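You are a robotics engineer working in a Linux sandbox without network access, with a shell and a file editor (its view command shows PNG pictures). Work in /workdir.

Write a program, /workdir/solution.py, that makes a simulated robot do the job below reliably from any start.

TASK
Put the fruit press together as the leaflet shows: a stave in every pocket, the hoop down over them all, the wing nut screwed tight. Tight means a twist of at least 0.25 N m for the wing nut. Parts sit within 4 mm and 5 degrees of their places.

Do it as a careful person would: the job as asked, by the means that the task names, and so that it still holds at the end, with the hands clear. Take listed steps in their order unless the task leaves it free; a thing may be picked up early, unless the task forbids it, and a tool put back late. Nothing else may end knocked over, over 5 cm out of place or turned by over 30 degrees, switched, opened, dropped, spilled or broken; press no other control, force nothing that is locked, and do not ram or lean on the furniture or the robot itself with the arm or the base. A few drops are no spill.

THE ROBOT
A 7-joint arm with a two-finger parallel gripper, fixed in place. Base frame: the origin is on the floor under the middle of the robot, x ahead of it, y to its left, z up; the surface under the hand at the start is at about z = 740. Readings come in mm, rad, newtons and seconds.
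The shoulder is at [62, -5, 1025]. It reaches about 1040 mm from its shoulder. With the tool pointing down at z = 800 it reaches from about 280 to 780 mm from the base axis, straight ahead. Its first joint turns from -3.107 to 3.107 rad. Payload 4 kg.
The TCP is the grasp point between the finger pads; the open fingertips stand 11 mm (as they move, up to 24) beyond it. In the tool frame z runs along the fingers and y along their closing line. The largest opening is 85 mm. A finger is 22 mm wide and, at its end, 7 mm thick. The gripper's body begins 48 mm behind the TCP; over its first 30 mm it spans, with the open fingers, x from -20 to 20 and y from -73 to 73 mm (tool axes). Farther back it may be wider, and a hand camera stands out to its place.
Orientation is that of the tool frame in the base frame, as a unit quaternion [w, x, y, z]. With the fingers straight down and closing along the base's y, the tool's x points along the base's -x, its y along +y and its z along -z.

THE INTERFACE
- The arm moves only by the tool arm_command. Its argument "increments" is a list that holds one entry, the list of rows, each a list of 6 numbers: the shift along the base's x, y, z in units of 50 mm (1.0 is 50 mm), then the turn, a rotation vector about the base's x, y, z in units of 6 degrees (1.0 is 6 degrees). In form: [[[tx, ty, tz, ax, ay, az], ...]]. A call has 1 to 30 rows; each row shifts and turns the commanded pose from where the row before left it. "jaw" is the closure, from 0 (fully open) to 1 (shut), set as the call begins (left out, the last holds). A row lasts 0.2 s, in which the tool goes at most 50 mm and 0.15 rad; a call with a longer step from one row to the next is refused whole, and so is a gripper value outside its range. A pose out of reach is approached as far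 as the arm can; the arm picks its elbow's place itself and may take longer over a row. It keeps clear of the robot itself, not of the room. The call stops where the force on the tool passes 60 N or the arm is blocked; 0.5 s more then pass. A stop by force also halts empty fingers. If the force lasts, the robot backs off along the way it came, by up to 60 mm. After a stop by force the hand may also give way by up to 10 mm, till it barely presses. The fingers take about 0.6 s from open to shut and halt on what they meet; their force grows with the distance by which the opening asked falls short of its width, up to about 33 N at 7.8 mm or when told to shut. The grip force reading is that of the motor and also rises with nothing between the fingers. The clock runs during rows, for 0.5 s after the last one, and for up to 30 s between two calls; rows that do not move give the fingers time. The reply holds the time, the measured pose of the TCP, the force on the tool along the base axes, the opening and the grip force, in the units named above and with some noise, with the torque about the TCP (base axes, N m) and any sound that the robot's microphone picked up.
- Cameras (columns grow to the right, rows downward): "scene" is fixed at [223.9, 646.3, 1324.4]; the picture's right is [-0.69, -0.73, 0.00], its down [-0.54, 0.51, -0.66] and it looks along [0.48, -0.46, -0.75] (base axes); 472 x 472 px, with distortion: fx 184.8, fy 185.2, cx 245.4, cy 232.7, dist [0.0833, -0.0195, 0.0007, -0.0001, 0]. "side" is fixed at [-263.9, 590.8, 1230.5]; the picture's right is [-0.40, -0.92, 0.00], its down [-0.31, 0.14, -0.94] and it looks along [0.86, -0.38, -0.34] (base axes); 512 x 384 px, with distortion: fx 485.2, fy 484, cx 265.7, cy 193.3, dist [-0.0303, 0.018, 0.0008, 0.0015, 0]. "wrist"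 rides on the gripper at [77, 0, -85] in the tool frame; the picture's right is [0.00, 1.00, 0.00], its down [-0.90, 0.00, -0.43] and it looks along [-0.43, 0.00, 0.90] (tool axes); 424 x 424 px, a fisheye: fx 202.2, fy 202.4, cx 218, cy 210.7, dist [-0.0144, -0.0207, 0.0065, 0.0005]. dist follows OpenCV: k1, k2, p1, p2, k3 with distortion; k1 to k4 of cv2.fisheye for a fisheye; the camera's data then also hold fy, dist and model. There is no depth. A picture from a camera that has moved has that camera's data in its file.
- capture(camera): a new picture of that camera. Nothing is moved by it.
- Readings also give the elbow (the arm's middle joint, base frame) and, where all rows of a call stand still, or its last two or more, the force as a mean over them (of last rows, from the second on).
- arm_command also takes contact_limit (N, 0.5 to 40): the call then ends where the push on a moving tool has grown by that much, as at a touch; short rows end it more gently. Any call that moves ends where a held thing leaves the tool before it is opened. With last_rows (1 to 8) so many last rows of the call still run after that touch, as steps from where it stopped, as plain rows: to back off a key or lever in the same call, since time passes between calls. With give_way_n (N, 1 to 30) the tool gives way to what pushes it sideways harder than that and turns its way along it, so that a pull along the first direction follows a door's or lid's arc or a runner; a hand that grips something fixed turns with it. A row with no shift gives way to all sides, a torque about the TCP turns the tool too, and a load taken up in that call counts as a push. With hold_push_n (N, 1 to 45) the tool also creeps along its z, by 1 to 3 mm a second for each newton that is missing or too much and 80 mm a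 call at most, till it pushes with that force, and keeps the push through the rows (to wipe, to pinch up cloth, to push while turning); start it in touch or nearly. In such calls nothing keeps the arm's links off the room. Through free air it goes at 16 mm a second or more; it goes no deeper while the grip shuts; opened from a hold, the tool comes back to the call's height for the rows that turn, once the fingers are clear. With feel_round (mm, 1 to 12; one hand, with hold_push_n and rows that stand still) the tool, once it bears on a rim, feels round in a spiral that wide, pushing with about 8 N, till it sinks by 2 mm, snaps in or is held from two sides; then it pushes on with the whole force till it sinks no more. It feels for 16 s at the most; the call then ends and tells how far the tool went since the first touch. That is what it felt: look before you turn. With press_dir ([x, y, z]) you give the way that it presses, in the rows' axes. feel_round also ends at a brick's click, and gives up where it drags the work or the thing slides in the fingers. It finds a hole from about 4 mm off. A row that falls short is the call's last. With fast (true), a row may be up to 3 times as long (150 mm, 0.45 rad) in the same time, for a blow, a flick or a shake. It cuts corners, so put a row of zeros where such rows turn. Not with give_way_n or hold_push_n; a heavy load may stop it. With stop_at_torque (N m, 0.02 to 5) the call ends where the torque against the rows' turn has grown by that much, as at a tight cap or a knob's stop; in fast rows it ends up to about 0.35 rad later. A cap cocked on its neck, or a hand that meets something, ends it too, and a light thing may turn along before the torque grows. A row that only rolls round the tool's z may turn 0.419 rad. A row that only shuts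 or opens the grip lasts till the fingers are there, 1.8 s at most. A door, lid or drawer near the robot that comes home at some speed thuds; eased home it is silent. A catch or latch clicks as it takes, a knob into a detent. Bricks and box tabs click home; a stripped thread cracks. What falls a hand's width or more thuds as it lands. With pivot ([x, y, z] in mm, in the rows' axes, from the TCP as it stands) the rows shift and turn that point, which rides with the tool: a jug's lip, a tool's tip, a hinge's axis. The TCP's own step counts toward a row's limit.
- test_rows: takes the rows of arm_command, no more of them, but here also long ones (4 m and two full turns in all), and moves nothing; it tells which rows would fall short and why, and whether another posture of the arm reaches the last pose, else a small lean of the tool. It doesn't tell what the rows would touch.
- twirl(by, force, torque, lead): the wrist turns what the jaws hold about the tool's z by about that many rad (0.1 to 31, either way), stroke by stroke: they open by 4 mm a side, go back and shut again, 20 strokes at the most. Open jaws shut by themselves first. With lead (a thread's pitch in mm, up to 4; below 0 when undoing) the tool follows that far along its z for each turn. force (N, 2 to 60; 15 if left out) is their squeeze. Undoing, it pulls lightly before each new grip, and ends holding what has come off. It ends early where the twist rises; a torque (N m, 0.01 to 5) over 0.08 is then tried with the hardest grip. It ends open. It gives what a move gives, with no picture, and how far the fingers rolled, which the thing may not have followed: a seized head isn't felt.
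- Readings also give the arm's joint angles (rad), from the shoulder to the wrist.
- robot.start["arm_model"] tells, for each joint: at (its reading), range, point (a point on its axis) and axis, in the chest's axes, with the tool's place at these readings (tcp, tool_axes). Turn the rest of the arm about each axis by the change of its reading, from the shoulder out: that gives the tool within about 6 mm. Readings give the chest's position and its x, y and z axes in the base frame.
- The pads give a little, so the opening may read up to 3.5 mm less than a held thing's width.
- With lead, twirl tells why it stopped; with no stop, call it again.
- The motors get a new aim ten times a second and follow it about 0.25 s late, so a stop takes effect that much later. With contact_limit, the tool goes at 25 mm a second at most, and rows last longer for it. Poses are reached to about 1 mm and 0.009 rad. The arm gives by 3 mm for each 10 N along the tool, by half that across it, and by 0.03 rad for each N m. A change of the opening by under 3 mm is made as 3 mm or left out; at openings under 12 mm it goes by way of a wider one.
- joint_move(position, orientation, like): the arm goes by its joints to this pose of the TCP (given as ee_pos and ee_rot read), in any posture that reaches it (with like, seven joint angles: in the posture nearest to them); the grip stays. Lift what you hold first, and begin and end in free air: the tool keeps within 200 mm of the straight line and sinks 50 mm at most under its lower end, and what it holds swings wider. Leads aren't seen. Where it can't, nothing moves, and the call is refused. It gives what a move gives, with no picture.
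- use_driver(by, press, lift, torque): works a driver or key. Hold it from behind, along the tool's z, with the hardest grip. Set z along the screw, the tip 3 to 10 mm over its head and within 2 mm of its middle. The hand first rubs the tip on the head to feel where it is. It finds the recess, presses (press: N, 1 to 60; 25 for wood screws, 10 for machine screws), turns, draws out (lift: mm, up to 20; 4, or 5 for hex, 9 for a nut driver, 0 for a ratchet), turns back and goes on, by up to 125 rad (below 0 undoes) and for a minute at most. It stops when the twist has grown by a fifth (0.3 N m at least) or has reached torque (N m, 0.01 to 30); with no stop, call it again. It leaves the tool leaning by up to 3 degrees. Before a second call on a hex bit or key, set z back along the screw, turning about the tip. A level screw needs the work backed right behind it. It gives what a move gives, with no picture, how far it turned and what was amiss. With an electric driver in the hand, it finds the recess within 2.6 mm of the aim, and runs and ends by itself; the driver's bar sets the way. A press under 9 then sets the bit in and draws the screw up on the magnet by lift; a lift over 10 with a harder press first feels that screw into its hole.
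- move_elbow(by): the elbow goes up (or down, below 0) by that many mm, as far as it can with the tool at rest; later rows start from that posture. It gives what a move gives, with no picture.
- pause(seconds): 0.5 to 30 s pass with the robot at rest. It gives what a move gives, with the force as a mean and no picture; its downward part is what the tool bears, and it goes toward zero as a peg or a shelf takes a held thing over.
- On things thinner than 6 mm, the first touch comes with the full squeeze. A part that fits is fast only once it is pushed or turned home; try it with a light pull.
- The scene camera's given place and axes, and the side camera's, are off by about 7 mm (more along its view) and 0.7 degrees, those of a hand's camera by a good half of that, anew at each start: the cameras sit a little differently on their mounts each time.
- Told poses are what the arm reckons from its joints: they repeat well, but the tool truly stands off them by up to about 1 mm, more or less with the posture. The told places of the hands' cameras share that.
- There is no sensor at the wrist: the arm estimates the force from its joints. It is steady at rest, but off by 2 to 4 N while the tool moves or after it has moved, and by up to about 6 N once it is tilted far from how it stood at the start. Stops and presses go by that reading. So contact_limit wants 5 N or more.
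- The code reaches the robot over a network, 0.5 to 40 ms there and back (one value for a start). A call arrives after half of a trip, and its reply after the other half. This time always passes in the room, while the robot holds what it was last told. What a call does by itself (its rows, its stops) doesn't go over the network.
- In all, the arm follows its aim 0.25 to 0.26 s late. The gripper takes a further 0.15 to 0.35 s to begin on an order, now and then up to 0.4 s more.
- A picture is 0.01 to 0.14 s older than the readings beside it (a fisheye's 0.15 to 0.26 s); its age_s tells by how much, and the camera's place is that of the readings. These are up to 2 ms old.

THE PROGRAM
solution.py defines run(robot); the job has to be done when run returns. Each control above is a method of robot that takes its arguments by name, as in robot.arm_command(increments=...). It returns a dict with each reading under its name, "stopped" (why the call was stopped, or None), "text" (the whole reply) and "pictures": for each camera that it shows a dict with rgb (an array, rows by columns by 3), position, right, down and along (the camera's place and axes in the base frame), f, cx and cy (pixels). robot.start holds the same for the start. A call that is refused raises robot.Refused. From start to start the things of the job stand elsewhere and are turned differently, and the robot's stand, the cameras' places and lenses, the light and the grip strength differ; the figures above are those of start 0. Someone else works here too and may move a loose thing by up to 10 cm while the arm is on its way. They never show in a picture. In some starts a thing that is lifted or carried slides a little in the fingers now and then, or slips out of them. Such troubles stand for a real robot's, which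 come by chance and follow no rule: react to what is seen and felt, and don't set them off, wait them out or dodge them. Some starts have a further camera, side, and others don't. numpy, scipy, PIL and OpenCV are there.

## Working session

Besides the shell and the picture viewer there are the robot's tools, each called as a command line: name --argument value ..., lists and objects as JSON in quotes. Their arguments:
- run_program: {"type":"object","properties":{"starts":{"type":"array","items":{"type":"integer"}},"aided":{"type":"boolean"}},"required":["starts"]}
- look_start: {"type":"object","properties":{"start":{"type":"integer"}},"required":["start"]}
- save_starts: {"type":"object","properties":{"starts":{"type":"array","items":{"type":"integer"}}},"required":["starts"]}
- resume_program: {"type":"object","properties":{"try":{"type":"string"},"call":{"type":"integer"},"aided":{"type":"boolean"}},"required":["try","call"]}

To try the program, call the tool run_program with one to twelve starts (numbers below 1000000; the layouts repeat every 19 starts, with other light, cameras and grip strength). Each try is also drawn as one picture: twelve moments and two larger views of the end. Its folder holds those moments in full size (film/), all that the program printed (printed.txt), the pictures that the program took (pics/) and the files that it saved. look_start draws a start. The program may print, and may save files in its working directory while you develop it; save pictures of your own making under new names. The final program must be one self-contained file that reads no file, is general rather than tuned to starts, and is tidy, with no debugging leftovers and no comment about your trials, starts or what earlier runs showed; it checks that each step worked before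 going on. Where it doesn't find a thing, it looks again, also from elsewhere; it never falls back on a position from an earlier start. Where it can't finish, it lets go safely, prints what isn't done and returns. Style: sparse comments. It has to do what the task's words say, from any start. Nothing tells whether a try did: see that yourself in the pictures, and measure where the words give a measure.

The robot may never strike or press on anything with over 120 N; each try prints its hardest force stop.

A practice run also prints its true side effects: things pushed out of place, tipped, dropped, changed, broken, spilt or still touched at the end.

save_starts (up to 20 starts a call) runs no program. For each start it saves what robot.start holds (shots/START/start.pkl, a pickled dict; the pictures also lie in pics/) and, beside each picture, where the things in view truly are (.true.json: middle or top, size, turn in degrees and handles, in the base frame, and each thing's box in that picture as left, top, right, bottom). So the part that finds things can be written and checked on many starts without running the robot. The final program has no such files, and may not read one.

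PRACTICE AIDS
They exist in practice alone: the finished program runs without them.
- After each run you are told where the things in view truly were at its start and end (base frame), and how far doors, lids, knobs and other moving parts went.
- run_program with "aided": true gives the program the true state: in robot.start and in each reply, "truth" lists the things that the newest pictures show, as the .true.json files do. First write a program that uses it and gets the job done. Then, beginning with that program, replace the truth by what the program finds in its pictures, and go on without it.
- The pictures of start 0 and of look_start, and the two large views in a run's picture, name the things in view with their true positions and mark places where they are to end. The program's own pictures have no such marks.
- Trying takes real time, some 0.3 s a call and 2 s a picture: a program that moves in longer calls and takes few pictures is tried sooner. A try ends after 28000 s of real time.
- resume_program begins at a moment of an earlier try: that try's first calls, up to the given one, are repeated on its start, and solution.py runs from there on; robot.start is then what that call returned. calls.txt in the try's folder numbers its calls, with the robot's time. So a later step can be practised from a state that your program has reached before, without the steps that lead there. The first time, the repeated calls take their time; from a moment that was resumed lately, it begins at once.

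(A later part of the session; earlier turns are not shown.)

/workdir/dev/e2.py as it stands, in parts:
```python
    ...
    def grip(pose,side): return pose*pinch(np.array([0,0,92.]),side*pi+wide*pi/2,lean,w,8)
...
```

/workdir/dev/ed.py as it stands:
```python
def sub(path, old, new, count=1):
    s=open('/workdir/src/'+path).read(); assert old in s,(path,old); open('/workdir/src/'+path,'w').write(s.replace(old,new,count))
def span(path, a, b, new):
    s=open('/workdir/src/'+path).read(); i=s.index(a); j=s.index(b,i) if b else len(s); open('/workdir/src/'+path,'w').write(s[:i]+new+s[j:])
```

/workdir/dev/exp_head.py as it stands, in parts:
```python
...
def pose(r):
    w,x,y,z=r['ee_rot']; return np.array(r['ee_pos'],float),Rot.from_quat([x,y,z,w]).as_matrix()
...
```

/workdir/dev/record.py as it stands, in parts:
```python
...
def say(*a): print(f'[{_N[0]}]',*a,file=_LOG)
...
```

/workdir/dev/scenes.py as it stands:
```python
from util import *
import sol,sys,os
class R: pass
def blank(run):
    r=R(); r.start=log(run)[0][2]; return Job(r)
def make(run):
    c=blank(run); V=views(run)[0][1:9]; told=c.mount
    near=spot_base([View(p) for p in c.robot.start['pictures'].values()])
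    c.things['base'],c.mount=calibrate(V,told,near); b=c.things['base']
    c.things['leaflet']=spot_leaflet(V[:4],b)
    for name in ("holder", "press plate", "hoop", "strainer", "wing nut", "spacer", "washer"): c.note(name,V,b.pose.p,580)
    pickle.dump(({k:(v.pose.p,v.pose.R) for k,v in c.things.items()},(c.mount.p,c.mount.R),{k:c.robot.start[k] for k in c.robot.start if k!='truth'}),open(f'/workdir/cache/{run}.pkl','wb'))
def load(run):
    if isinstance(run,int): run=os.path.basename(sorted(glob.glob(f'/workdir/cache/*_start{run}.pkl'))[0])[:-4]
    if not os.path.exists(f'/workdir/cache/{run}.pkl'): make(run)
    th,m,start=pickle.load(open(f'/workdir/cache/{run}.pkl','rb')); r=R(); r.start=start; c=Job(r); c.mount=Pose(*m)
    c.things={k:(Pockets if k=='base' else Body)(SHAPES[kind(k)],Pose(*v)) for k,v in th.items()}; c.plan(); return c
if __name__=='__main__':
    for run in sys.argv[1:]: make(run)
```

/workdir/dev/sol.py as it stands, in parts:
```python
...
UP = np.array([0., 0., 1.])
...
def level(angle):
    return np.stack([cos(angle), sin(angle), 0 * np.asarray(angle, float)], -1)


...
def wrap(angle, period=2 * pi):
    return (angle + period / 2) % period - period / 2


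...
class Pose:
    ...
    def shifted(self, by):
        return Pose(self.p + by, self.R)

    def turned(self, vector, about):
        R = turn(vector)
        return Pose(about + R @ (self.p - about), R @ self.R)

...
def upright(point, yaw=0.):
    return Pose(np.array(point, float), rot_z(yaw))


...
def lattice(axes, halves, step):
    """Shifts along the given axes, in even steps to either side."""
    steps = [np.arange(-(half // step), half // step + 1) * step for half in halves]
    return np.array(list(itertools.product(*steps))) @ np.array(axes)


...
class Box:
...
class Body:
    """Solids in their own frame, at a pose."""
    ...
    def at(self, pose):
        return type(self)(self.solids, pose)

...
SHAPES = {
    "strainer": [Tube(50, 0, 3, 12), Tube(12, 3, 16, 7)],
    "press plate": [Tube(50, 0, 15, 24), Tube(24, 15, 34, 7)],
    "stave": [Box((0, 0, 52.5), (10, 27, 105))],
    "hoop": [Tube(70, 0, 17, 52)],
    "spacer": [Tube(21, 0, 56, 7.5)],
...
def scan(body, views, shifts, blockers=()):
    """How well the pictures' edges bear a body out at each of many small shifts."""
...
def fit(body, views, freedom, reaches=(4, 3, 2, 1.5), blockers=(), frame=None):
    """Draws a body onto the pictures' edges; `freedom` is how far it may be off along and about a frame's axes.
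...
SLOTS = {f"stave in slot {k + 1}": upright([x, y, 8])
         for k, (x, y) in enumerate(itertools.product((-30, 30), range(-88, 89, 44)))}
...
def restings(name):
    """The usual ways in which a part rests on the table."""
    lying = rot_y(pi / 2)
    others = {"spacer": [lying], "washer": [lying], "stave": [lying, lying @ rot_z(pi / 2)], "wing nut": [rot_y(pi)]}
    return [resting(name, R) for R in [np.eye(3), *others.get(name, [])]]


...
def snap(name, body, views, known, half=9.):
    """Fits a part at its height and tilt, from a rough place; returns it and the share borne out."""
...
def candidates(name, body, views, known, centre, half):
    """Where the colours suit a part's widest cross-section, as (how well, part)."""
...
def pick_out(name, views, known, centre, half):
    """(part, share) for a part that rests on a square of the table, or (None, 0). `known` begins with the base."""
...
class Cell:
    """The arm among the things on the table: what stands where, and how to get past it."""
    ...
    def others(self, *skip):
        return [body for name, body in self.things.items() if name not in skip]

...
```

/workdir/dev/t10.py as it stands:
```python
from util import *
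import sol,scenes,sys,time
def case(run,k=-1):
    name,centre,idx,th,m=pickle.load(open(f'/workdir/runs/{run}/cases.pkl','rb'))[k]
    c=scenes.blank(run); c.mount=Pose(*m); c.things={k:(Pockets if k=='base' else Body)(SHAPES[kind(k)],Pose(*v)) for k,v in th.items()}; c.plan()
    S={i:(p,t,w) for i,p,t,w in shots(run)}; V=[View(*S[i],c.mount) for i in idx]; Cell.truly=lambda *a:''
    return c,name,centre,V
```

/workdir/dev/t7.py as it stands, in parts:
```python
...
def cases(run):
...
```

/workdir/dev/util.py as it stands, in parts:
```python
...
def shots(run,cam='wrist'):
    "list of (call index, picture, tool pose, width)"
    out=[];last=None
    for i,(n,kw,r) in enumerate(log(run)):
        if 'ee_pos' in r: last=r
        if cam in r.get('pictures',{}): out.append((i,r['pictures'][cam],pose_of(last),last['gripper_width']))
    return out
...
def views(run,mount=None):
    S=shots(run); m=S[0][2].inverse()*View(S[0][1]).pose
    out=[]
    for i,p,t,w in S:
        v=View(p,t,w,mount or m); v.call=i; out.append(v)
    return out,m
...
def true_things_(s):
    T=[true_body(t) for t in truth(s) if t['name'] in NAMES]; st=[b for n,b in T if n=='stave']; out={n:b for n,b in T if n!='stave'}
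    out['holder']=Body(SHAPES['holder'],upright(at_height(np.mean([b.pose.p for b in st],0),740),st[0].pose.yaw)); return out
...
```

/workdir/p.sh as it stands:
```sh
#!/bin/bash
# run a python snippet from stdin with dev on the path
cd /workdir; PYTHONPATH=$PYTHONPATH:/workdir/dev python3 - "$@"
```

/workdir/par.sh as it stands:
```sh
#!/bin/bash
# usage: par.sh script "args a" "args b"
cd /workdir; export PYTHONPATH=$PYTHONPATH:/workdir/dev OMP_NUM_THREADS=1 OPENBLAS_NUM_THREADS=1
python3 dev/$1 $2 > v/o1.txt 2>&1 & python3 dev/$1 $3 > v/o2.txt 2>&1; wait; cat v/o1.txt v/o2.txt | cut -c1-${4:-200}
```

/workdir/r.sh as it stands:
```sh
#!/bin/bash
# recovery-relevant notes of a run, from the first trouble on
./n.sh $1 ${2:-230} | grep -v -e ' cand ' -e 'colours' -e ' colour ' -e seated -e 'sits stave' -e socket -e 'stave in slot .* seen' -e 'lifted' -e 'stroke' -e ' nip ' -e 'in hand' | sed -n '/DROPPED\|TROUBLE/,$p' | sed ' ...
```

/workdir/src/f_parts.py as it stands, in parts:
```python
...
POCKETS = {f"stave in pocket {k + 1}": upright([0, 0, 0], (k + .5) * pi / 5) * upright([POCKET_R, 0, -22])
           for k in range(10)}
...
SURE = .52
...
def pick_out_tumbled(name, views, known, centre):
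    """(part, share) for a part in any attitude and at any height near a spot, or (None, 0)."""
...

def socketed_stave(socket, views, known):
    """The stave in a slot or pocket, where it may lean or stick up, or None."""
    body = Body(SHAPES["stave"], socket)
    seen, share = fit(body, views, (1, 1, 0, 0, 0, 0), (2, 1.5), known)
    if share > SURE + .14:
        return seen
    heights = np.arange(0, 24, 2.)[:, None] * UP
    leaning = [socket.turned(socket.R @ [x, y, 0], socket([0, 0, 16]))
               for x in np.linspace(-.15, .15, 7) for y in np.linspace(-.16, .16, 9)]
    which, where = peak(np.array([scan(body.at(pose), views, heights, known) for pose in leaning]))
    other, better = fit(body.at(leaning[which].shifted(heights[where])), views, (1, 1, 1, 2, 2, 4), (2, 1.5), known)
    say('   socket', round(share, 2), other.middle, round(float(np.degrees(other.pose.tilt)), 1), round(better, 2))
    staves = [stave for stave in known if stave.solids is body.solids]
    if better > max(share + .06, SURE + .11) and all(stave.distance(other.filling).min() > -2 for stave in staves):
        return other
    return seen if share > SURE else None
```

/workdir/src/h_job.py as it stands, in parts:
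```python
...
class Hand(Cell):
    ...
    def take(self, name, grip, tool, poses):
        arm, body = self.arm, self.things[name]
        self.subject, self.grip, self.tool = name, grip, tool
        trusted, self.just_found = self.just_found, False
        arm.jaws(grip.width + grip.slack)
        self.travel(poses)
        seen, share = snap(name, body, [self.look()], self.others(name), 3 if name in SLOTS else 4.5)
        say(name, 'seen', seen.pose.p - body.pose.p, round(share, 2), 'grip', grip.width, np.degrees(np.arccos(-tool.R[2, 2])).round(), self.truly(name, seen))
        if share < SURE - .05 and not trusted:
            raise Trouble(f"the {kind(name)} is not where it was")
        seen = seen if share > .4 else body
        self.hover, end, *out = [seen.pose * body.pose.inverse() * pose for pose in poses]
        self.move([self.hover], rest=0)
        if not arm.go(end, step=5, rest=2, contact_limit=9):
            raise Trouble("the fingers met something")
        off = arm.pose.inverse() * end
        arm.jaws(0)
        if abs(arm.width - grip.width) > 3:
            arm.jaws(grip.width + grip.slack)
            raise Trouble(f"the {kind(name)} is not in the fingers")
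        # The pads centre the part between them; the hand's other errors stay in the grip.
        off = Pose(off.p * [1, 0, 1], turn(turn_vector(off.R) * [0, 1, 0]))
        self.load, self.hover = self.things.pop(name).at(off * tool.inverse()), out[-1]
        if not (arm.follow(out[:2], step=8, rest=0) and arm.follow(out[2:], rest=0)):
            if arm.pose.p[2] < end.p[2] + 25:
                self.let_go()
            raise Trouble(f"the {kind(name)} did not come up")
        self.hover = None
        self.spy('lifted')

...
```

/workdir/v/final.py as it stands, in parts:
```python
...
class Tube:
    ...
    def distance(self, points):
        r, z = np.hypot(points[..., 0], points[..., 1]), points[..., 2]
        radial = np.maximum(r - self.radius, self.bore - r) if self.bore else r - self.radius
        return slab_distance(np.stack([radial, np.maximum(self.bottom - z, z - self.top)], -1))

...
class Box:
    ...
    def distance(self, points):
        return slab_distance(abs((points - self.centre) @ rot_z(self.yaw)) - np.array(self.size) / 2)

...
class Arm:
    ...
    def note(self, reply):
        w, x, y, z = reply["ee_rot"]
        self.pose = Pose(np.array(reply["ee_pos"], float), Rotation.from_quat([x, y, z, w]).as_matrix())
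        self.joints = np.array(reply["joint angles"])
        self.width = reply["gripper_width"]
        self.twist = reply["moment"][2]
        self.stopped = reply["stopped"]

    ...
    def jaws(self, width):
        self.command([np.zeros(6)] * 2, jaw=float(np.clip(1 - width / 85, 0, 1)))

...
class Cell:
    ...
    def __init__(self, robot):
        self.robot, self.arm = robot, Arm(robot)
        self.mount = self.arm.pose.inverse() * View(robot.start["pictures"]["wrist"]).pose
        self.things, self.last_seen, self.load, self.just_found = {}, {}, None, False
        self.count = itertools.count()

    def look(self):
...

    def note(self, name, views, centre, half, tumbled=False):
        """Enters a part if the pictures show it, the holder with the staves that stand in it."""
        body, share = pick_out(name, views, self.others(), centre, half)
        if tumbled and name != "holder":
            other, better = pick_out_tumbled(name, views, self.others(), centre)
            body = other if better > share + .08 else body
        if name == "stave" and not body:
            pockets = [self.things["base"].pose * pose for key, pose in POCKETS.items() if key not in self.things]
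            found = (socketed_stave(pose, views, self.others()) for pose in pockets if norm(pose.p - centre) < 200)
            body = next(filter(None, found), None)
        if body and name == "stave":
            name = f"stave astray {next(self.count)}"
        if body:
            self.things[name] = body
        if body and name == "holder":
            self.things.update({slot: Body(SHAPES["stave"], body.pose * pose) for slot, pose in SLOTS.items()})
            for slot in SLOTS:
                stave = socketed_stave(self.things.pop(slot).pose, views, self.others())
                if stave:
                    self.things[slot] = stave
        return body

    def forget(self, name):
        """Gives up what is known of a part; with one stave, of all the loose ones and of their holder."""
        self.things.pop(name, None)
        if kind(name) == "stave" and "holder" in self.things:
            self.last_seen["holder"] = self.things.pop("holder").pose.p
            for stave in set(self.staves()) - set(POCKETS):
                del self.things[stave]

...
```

```bash
cd /workdir && grep 'cand holder' runs/025_start180/notes.txt; cat > dev/t15.py <<'E'
from t10 import *
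import glob
sol.say=lambda *a:None
RIMS=[Box((*p.p[:2],30),(11.5,28.5,.1)) for p in SLOTS.values()]
rng=np.random.default_rng(0)
for f in sorted(glob.glob('/workdir/runs/*/cases.pkl'))[int(sys.argv[1])::2]:
    run=f.split('/')[-2]; cs=pickle.load(open(f,'rb')); ks=[k for k,e in enumerate(cs) if e[0]=='holder' and len(e[2])==3]
    for k in sorted({*ks[:1],*ks[len(ks)//2:][:1],*ks[-1:]}):
        c,name,centre,V=case(run,k); T=true_things_(int(run.split('start')[1]))['holder']
        h,sh=pick_out('holder',V,c.others(),centre,300)
        if not h: print(run,k,'none'); continue
        def err(p): return f"{norm((p.p-T.pose.p)[:2]):.1f}/{np.degrees(wrap(p.yaw-T.pose.yaw,pi)):+.1f}"
        a,sa=snap('holder',Body(SHAPES['holder']+RIMS,h.pose),V,c.others(),4.5)
        alt=[snap('holder',Body(SHAPES['holder']+RIMS,h.pose.shifted(3.5*level(x))),V,c.others(),4.5)[0] for x in (0,1.6,3.1,4.7)]
        print(run,k,'plain',err(h.pose),round(sh,2),'rims',err(a.pose),round(sa,2),'from off',[err(b.pose) for b in alt],flush=True)
E
./par.sh t15.py 0 1 220
```

```text
[26]    cand holder 0.0 [688.88 130.1  740.  ] 0.67 0.74
[26]    cand holder 0.0 [676.94 100.13 740.  ] 0.58 0.46
[26]    cand holder 0.0 [688.24 142.69 740.  ] 0.58 0.65
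[234]    cand holder 0.0 [688.11 129.96 740.  ] 0.71 0.81
[234]    cand holder 0.0 [682.93 111.76 740.  ] 0.61 0.55
[234]    cand holder 0.0 [693.19 148.19 740.  ] 0.59 0.57
[252]    cand holder 0.0 [687.85 129.77 740.  ] 0.72 0.81
[252]    cand holder 0.0 [682.3  110.37 740.  ] 0.62 0.56
[252]    cand holder 0.0 [692.78 147.3  740.  ] 0.6 0.56
018_start38 0 plain 0.1/+0.3 0.7 rims 0.3/+0.4 0.64 from off ['0.3/+0.4', '0.3/+0.4', '0.3/+0.4', '0.3/+0.4']
018_start38 10 plain 0.9/+0.1 0.72 rims 0.9/+0.2 0.67 from off ['0.9/+0.2', '0.9/+0.2', '0.9/+0.2', '0.9/+0.2']
018_start38 20 plain 1.6/+0.2 0.81 rims 1.6/+0.2 0.75 from off ['1.5/+0.2', '1.5/+0.2', '1.5/+0.2', '1.6/+0.2']
018_start42 0 plain 1.7/-0.4 0.71 rims 1.7/-0.4 0.65 from off ['1.7/-0.4', '1.7/-0.4', '1.7/-0.4', '1.7/-0.4']
018_start42 13 plain 1.3/-0.2 0.85 rims 1.3/-0.4 0.88 from off ['1.3/-0.4', '1.3/-0.4', '1.3/-0.4', '1.3/-0.4']
018_start42 25 plain 1.6/-0.2 0.84 rims 1.3/-0.3 0.86 from off ['1.3/-0.3', '1.3/-0.3', '1.3/-0.3', '1.3/-0.3']
018_start46 0 plain 0.2/+0.3 0.74 rims 0.4/+0.2 0.65 from off ['0.4/+0.2', '0.4/+0.2', '0.4/+0.2', '0.4/+0.2']
018_start46 8 plain 0.3/+0.2 0.84 rims 0.5/+0.2 0.8 from off ['0.5/+0.2', '0.5/+0.2', '0.5/+0.2', '0.5/+0.2']
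018_start46 14 plain 0.6/+0.2 0.9 rims 0.8/+0.1 0.89 from off ['0.8/+0.1', '0.8/+0.1', '0.8/+0.1', '0.8/+0.1']
018_start51 0 plain 1.0/-0.2 0.83 rims 1.0/-0.1 0.87 from off ['1.0/-0.1', '1.0/-0.1', '1.0/-0.1', '1.0/-0.1']
018_start51 2 plain 1.1/-0.2 0.82 rims 1.0/-0.1 0.89 from off ['1.0/-0.1', '1.0/-0.1', '1.0/-0.1', '1.0/-0.1']
019_start67 0 plain 0.2/+0.4 0.77 rims 0.3/+0.4 0.7 from off ['0.3/+0.4', '0.3/+0.4', '0.3/+0.4', '0.3/+0.4']
025_start180 1 plain 3.2/-1.8 0.81 rims 3.2/-1.8 0.79 from off ['3.2/-1.8', '3.2/-1.8', '3.2/-1.8', '3.2/-1.8']
025_start180 2 plain 3.0/-1.9 0.81 rims 3.1/-1.9 0.79 from off ['3.1/-1.9', '3.1/-1.9', '3.1/-1.9', '3.1/-1.9']
018_start40 0 plain 0.8/+0.2 0.75 rims 0.8/+0.1 0.65 from off ['0.8/+0.1', '0.8/+0.1', '0.8/+0.1', '0.8/+0.1']
018_start40 10 plain 0.2/+0.3 0.72 rims 0.5/+0.1 0.65 from off ['0.5/+0.1', '0.5/+0.1', '0.5/+0.1', '0.5/+0.1']
018_start40 20 plain 0.4/+0.2 0.71 rims 0.5/+0.2 0.67 from off ['0.5/+0.2', '0.5/+0.2', '0.5/+0.2', '0.5/+0.2']
018_start44 0 plain 1.0/-0.5 0.74 rims 0.9/-0.5 0.66 from off ['0.9/-0.5', '0.9/-0.5', '0.9/-0.5', '0.9/-0.5']
018_start44 7 plain 0.8/-0.3 0.73 rims 0.7/-0.3 0.68 from off ['0.7/-0.3', '0.6/-0.3', '0.7/-0.3', '0.6/-0.3']
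018_start44 15 plain 1.4/-0.3 0.77 rims 1.5/-0.4 0.74 from off ['1.5/-0.4', '1.5/-0.4', '1.5/-0.4', '1.5/-0.4']
018_start49 0 plain 0.7/+0.1 0.73 rims 0.5/+0.0 0.68 from off ['0.5/+0.0', '0.5/+0.0', '0.5/+0.0', '0.5/+0.0']
018_start49 10 plain 0.8/+0.3 0.73 rims 0.6/+0.1 0.72 from off ['0.6/+0.1', '0.6/+0.1', '0.6/+0.1', '0.6/+0.1']
018_start49 20 plain 0.8/-0.0 0.72 rims 0.5/-0.0 0.71 from off ['0.5/-0.0', '0.5/-0.0', '0.5/-0.0', '0.5/-0.0']
018_start53 1 plain 0.7/+0.2 0.77 rims 0.7/+0.3 0.71 from off ['0.7/+0.3', '0.7/+0.3', '0.7/+0.3', '0.7/+0.3']
018_start53 5 plain 0.7/+0.3 0.78 rims 0.8/+0.3 0.79 from off ['0.8/+0.3', '0.8/+0.3', '0.8/+0.3', '0.9/+0.3']
018_start53 10 plain 0.9/+0.3 0.77 rims 0.8/+0.3 0.79 from off ['0.8/+0.3', '0.8/+0.3', '0.8/+0.3', '0.8/+0.3']
019_start63 0 plain 1.0/-0.6 0.72 rims 0.7/-0.4 0.64 from off ['0.7/-0.4', '0.7/-0.4', '0.7/-0.4', '0.7/-0.4']
019_start63 2 plain 0.4/-0.5 0.76 rims 0.1/-0.4 0.69 from off ['0.1/-0.4', '0.1/-0.4', '0.1/-0.4', '0.1/-0.4']
022_start104 0 plain 5.7/-3.5 0.78 rims 5.6/-3.5 0.71 from off ['5.6/-3.5', '5.6/-3.5', '5.6/-3.5', '5.6/-3.5']
```

```bash
cd /workdir && ./p.sh <<'E'
from util import *
import scenes,sol
Cell.truly=lambda *a:''
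run='025_start180'
c=scenes.load(run); V=views(run,c.mount)[0]
RIMS=[Box((*p.p[:2],30),(11.5,28.5,.1)) for p in SLOTS.values()]
h=c.things['holder']; idx=[i for i,p,t,w in shots(run)]
for i,v in list(zip(idx,V))[:24]:
    b,s=snap('holder',Body(SHAPES['holder']+RIMS,h.pose),[v],[c.things['base']],6)
    if s>.4: print(i,(b.pose.p-h.pose.p)[:2].round(1),round(np.degrees(b.pose.yaw-h.pose.yaw),1),round(s,2),round(norm(v.pose.p-h.pose.p)))
E
```

```text
0 [-0.2 -1.3] -0.4 0.73 693
3 [-0.1 -0.2] 0.1 0.77 522
6 [ 0.4 -0. ] -0.3 0.84 538
9 [-1.   0.4] 0.1 0.69 446
12 [ 0.2 -2.4] -0.3 0.86 753
15 [-3.2  0.9] 1.8 0.65 427
18 [-0.  -0.2] -0.0 0.74 534
22 [-0.1  0.1] 0.3 0.77 427
26 [1.  0.3] -0.5 0.78 369
31 [0.4 3.4] 0.4 0.65 610
40 [-1.1  0.2] 1.1 0.51 489
48 [ 0.2 -0.8] -0.1 0.78 506
69 [ 2.7 -1.3] -1.3 0.94 817
82 [-0.3 -0.3] 0.1 0.81 463
90 [-0.4 -0.6] 0.1 0.82 481
94 [-0.2  0.2] 0.0 0.58 257
110 [ 6.4 -4.4] -3.1 0.99 496
114 [0.6 0.5] -0.4 0.58 257
134 [ 0.6 -0. ] 0.2 0.72 470
138 [ 0.7 -0.2] -0.1 0.64 269
```

View /workdir/v/a.png

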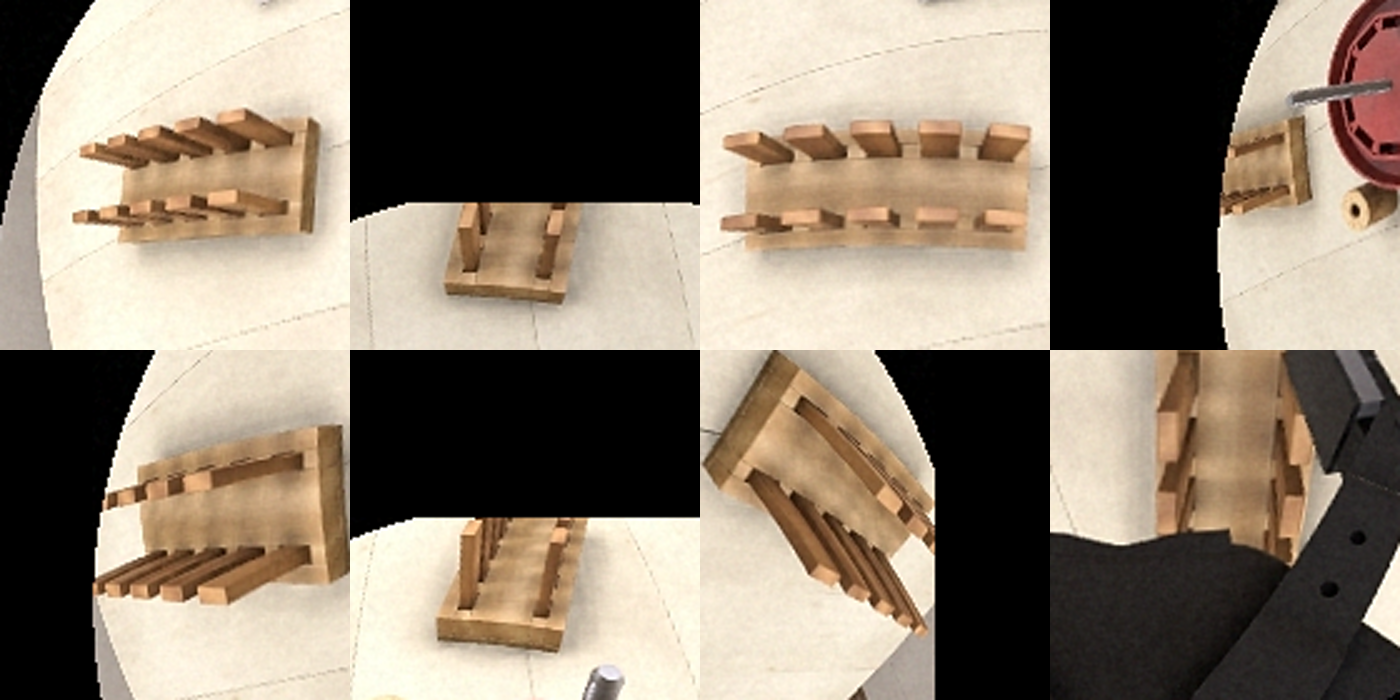

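```bash
cd /workdir && cat > dev/t16.py <<'E'
from util import *
import sol,scenes,sys,os
sol.say=lambda *a:None; Cell.truly=lambda *a:''
rng=np.random.default_rng(0)
for run in sys.argv[1:]:
    c=scenes.load(run); V=views(run,c.mount)[0][1:9]; h=c.things['holder']; K=[c.things['base'],c.things['leaflet']]; e1=[];e2=[]
    def err(b): return norm(b.pose([[0,100,0],[0,-100,0]])-h.pose([[0,100,0],[0,-100,0]]),axis=1).max()
    for _ in range(30):
        g=h.at(h.pose.turned(rng.uniform(-.08,.08)*UP,h.pose.p).shifted(rng.uniform(0,8)*level(rng.uniform(0,7))))
        a,_=snap('holder',g,V,K); b,_=snap('holder',a,V,K,3); e1.append(err(a)); e2.append(err(b))
    print(run,np.sort(e1)[-5:].round(1),np.sort(e2)[-5:].round(1),flush=True)
E
./par.sh t16.py "025_start180 025_start181 024_start175 019_start64" "025_start183 024_start168 025_start177 024_start164"
```

```text
025_start180 [1.2 1.3 1.3 1.3 1.3] [0.5 0.5 0.5 0.5 0.5]
025_start181 [0.3 0.3 0.3 0.3 0.3] [0.2 0.2 0.2 0.2 0.2]
024_start175 [0.2 0.2 0.2 0.2 0.2] [0.1 0.1 0.1 0.1 0.1]
019_start64 [0.1 0.1 0.1 0.1 0.1] [0. 0. 0. 0. 0.]
025_start183 [0.3 0.3 0.3 0.3 0.3] [0.3 0.3 0.3 0.3 0.3]
024_start168 [0.2 0.2 0.2 0.2 0.2] [0.2 0.2 0.2 0.2 0.2]
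025_start177 [0.1 0.1 0.1 0.1 0.1] [0.1 0.1 0.1 0.1 0.1]
024_start164 [0.1 0.1 0.1 0.1 0.2] [0.1 0.1 0.1 0.1 0.1]
```

```bash
cd /workdir && ./p.sh <<'E'
from util import *
import scenes,sol
Cell.truly=lambda *a:''
run='025_start180'
c=scenes.load(run); V=views(run,c.mount)[0][1:9]; K=[c.things['base'],c.things['leaflet']]; h=c.things['holder']
col,g=next(candidates('holder',restings('holder')[0],V,K,K[0].pose.p,580))
print(g.pose.p,np.degrees(g.pose.yaw),np.degrees(h.pose.yaw))
shifts=lattice(np.eye(3)[:2],(9,9),1.5)
for a in np.arange(-2,3)*9/180:
    t=g.at(g.pose.turned(a*UP,g.middle)); s=scan(t,V,shifts,K); k=s.argmax()
    b,sh=fit(g.at(t.pose.shifted(shifts[k])),V,(3,3,0,0,0,6),(2.5,1.5),K,upright(g.middle+shifts[k]))
    b2,sh2=snap('holder',b,V,K,3); b3,sh3=snap('holder',b,V,K,4.5)
    print(round(np.degrees(a),1),s[k].round(3),shifts[k],b.pose.p,round(np.degrees(b.pose.yaw),1),round(sh,2),'->',b2.pose.p,round(sh2,2),b3.pose.p,round(sh3,2))
E
```

```text
[681.87 117.26 740.  ] 165.0 165.70003062671336
-5.7 0.485 [9. 9. 0.] [691.3  127.54 740.  ] 160.6 0.54 -> [687.85 130.44 740.  ] 0.77 [686.38 130.82 740.  ] 0.81
-2.9 0.573 [9. 9. 0.] [689.48 129.84 740.  ] 163.4 0.69 -> [685.48 131.03 740.  ] 0.85 [685.27 131.06 740.  ] 0.85
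0.0 0.568 [4.5 9.  0. ] [685.75 130.96 740.  ] 165.5 0.83 -> [685.17 131.09 740.  ] 0.84 [685.44 131.04 740.  ] 0.85
2.9 0.529 [0. 9. 0.] [684.71 131.18 740.  ] 166.1 0.81 -> [685.24 131.07 740.  ] 0.84 [685.24 131.07 740.  ] 0.84
5.7 0.507 [-6.  9.  0.] [677.13 130.66 740.  ] 170.2 0.61 -> [683.13 131.46 740.  ] 0.77 [684.37 131.25 740.  ] 0.81
```

```bash
cd /workdir && ./p.sh <<'E'
from ed import *
span('g_cell.py','    def note(self, name, views, centre, half, tumbled=False):','    def forget(','''    def note(self, name, views, centre, half, tumbled=False):
        """Enters a part if the pictures show it; returns it or None."""
        body, share = pick_out(name, views, self.others(), centre, half)
        if name == "holder":
            return body and self.note_holder(body, views)
        if tumbled:
            other, better = pick_out_tumbled(name, views, self.others(), centre)
            body = other if better > share + .08 else body
        if name == "stave" and not body:
            pockets = [self.things["base"].pose * pose for key, pose in POCKETS.items() if key not in self.things]
            found = (socketed_stave(pose, views, self.others()) for pose in pockets if norm(pose.p - centre) < 200)
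            body = next(filter(None, found), None)
        if body:
            self.things[f"stave astray {next(self.count)}" if name == "stave" else name] = body
            say('  noted', name, body.middle, round(float(np.degrees(body.pose.tilt))), self.truly(name, body))
        return body

    def note_holder(self, rough, views):
        """Enters the holder and its staves; a slot in which the fingers found nothing wants better proof."""
        holder = self.things["holder"] = snap("holder", rough, views, self.others(), 4.5)[0]
        say('  noted holder', holder.middle, holder.middle - rough.middle)
        self.things.update({slot: Body(SHAPES["stave"], holder.pose * pose) for slot, pose in SLOTS.items()})
        for slot in SLOTS:
            stave = socketed_stave(self.things.pop(slot).pose, views, self.others(), .08 * (slot in self.missed))
            if stave:
                self.things[slot] = stave
        return holder

''')
sub('g_cell.py','        self.count = itertools.count()\n','        self.missed, self.count = set(), itertools.count()\n')
sub('f_parts.py','def socketed_stave(socket, views, known):','def socketed_stave(socket, views, known, doubt=0.):')
sub('f_parts.py','''    staves = [stave for stave in known if stave.solids is body.solids]
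    if better > max(share + .06, SURE + .11) and all(stave.distance(other.filling).min() > -2 for stave in staves):
        return other
    return seen if share > SURE else None
''','''    apart = all(stave.distance(other.filling).min() > -2 for stave in known if stave.solids is body.solids)
    if apart and better > max(share + .06, SURE + .11 + doubt):
        return other
    return seen if share > SURE + doubt else None
''')
sub('h_job.py','''        if abs(arm.width - grip.width) > 3:
            arm.jaws(grip.width + grip.slack)
''','''        if abs(arm.width - grip.width) > 3:
            self.missed.add(name)
            arm.jaws(grip.width + grip.slack)
''')
E
./build.sh dev/spy.py dev/record.py; python3 final.py v/final.py; ./r.sh 025_start186 200 | grep -v socket | cut -c1-170 | sed -n '/TROUBLE washer/,$p'
```

```text
debug 669     """Finds the base, and where the hand camera truly sits, from pictures taken from several sides."""
unused arg edges eye
unused arg edges eye
1739 lines
[370] TROUBLE washer the arm stopped: stopped in row 5: the held thing left the tool; the commanded pose is now the measured one
[381] tumbled washer [(([ 649, -187, 745.]), 177, 0.86), (([ 649, -187, 745.]), 177, 0.86), (([ 649, -187, 745.]), 3, 0.86), (([ 649, -187, 745.]), 177, 0.86)]
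[381] noted washer [ 648.96 -187.31 745. ] 0 
[385] washer seen [ 0.14 -0.28 0. ] 0.78 grip 31.4 0.0 
[402] sits washer 1 [ 0.16 -0.93 -0.16] 0.0 0.79 
[406] wing nut seen [0.08 1.19 0. ] 0.71 grip 30 0.0 
[412] stopped: stopped in row 5: the held thing left the tool; the commanded pose is now the measured one
[412] ['heard: thud']
[412] TROUBLE wing nut the arm stopped: stopped in row 5: the held thing left the tool; the commanded pose is now the measured one
[423] tumbled wing nut [(([579, -84, 753.]), 82, 0.78), (([578, -83, 755.]), 89, 0.73), (([579, -84, 754.]), 83, 0.78), (([578, -83, 755.]), 89, 0.73)]
[423] noted wing nut [578.88 -84.23 753.19] 82 
[423] wing nut aside to wing nut [ 385.93 -475.76 769. ] 140
[427] wing nut seen [-0.37 1.81 0. ] 0.62 grip 30 90.0 
[432] stopped: stopped in row 2: the held thing left the tool; the commanded pose is now the measured one
[432] TROUBLE wing nut the wing nut did not come up
[444] tumbled wing nut [(([572, -70, 756.]), 90, 0.75), (([572, -70, 756.]), 91, 0.75), (([572, -70, 755.]), 88, 0.76), (([572, -70, 755.]), 88, 0.77)]
[444] noted wing nut [572.29 -70.03 754.85] 88 
[444] wing nut aside to wing nut [ 385.93 -475.76 769. ] 140
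[448] wing nut seen [-0.49 0.43 0. ] 0.72 grip 30 90.0 
[455] REFUSED joint_move it found no way there; nothing moved
[471] tumbled wing nut [(([ 385, -477, 753.]), 178, 0.71), (([ 386, -477, 753.]), 178, 0.7), (([ 385, -477, 753.]), 178, 0.71), (([ 385, -477, 753.]), 178, 0.71)]
[471] noted wing nut [ 385.47 -477.5 753. ] 180 
[471] wing nut aside to wing nut [ 369.71 -484.12 773.99] 68
[475] wing nut seen [-0.22 -0.23 0. ] 0.73 grip 30 122.0 
[481] REFUSED joint_move it found no way there; nothing moved
[497] tumbled wing nut [(([ 350, -500, 752.]), 177, 0.75), (([ 350, -500, 752.]), 176, 0.77), (([ 351, -500, 752.]), 2, 0.8), (([ 351, -500, 752.]), 2, 0.8)]
[497] noted wing nut [ 350.77 -499.93 753. ] 0 
[501] wing nut seen [0.29 0.35 0. ] 0.72 grip 30 0.0 
[517] sits wing nut 1 [ 0.57 0.59 -0.77] 0.5 0.6 
[526] nut sighted [0.33 0.22 9.66] 0.71 
[596] stopped: stopped in row 21: the torque grew by the amount asked; the commanded pose is now the measured one
[646] stopped: stopped in row 3: the torque grew by the amount asked; the commanded pose is now the measured one
[655] twist 0.97 0.18
[665] nut sighted [0.32 0.12 0.97] 0.7 
[665] DONE
```

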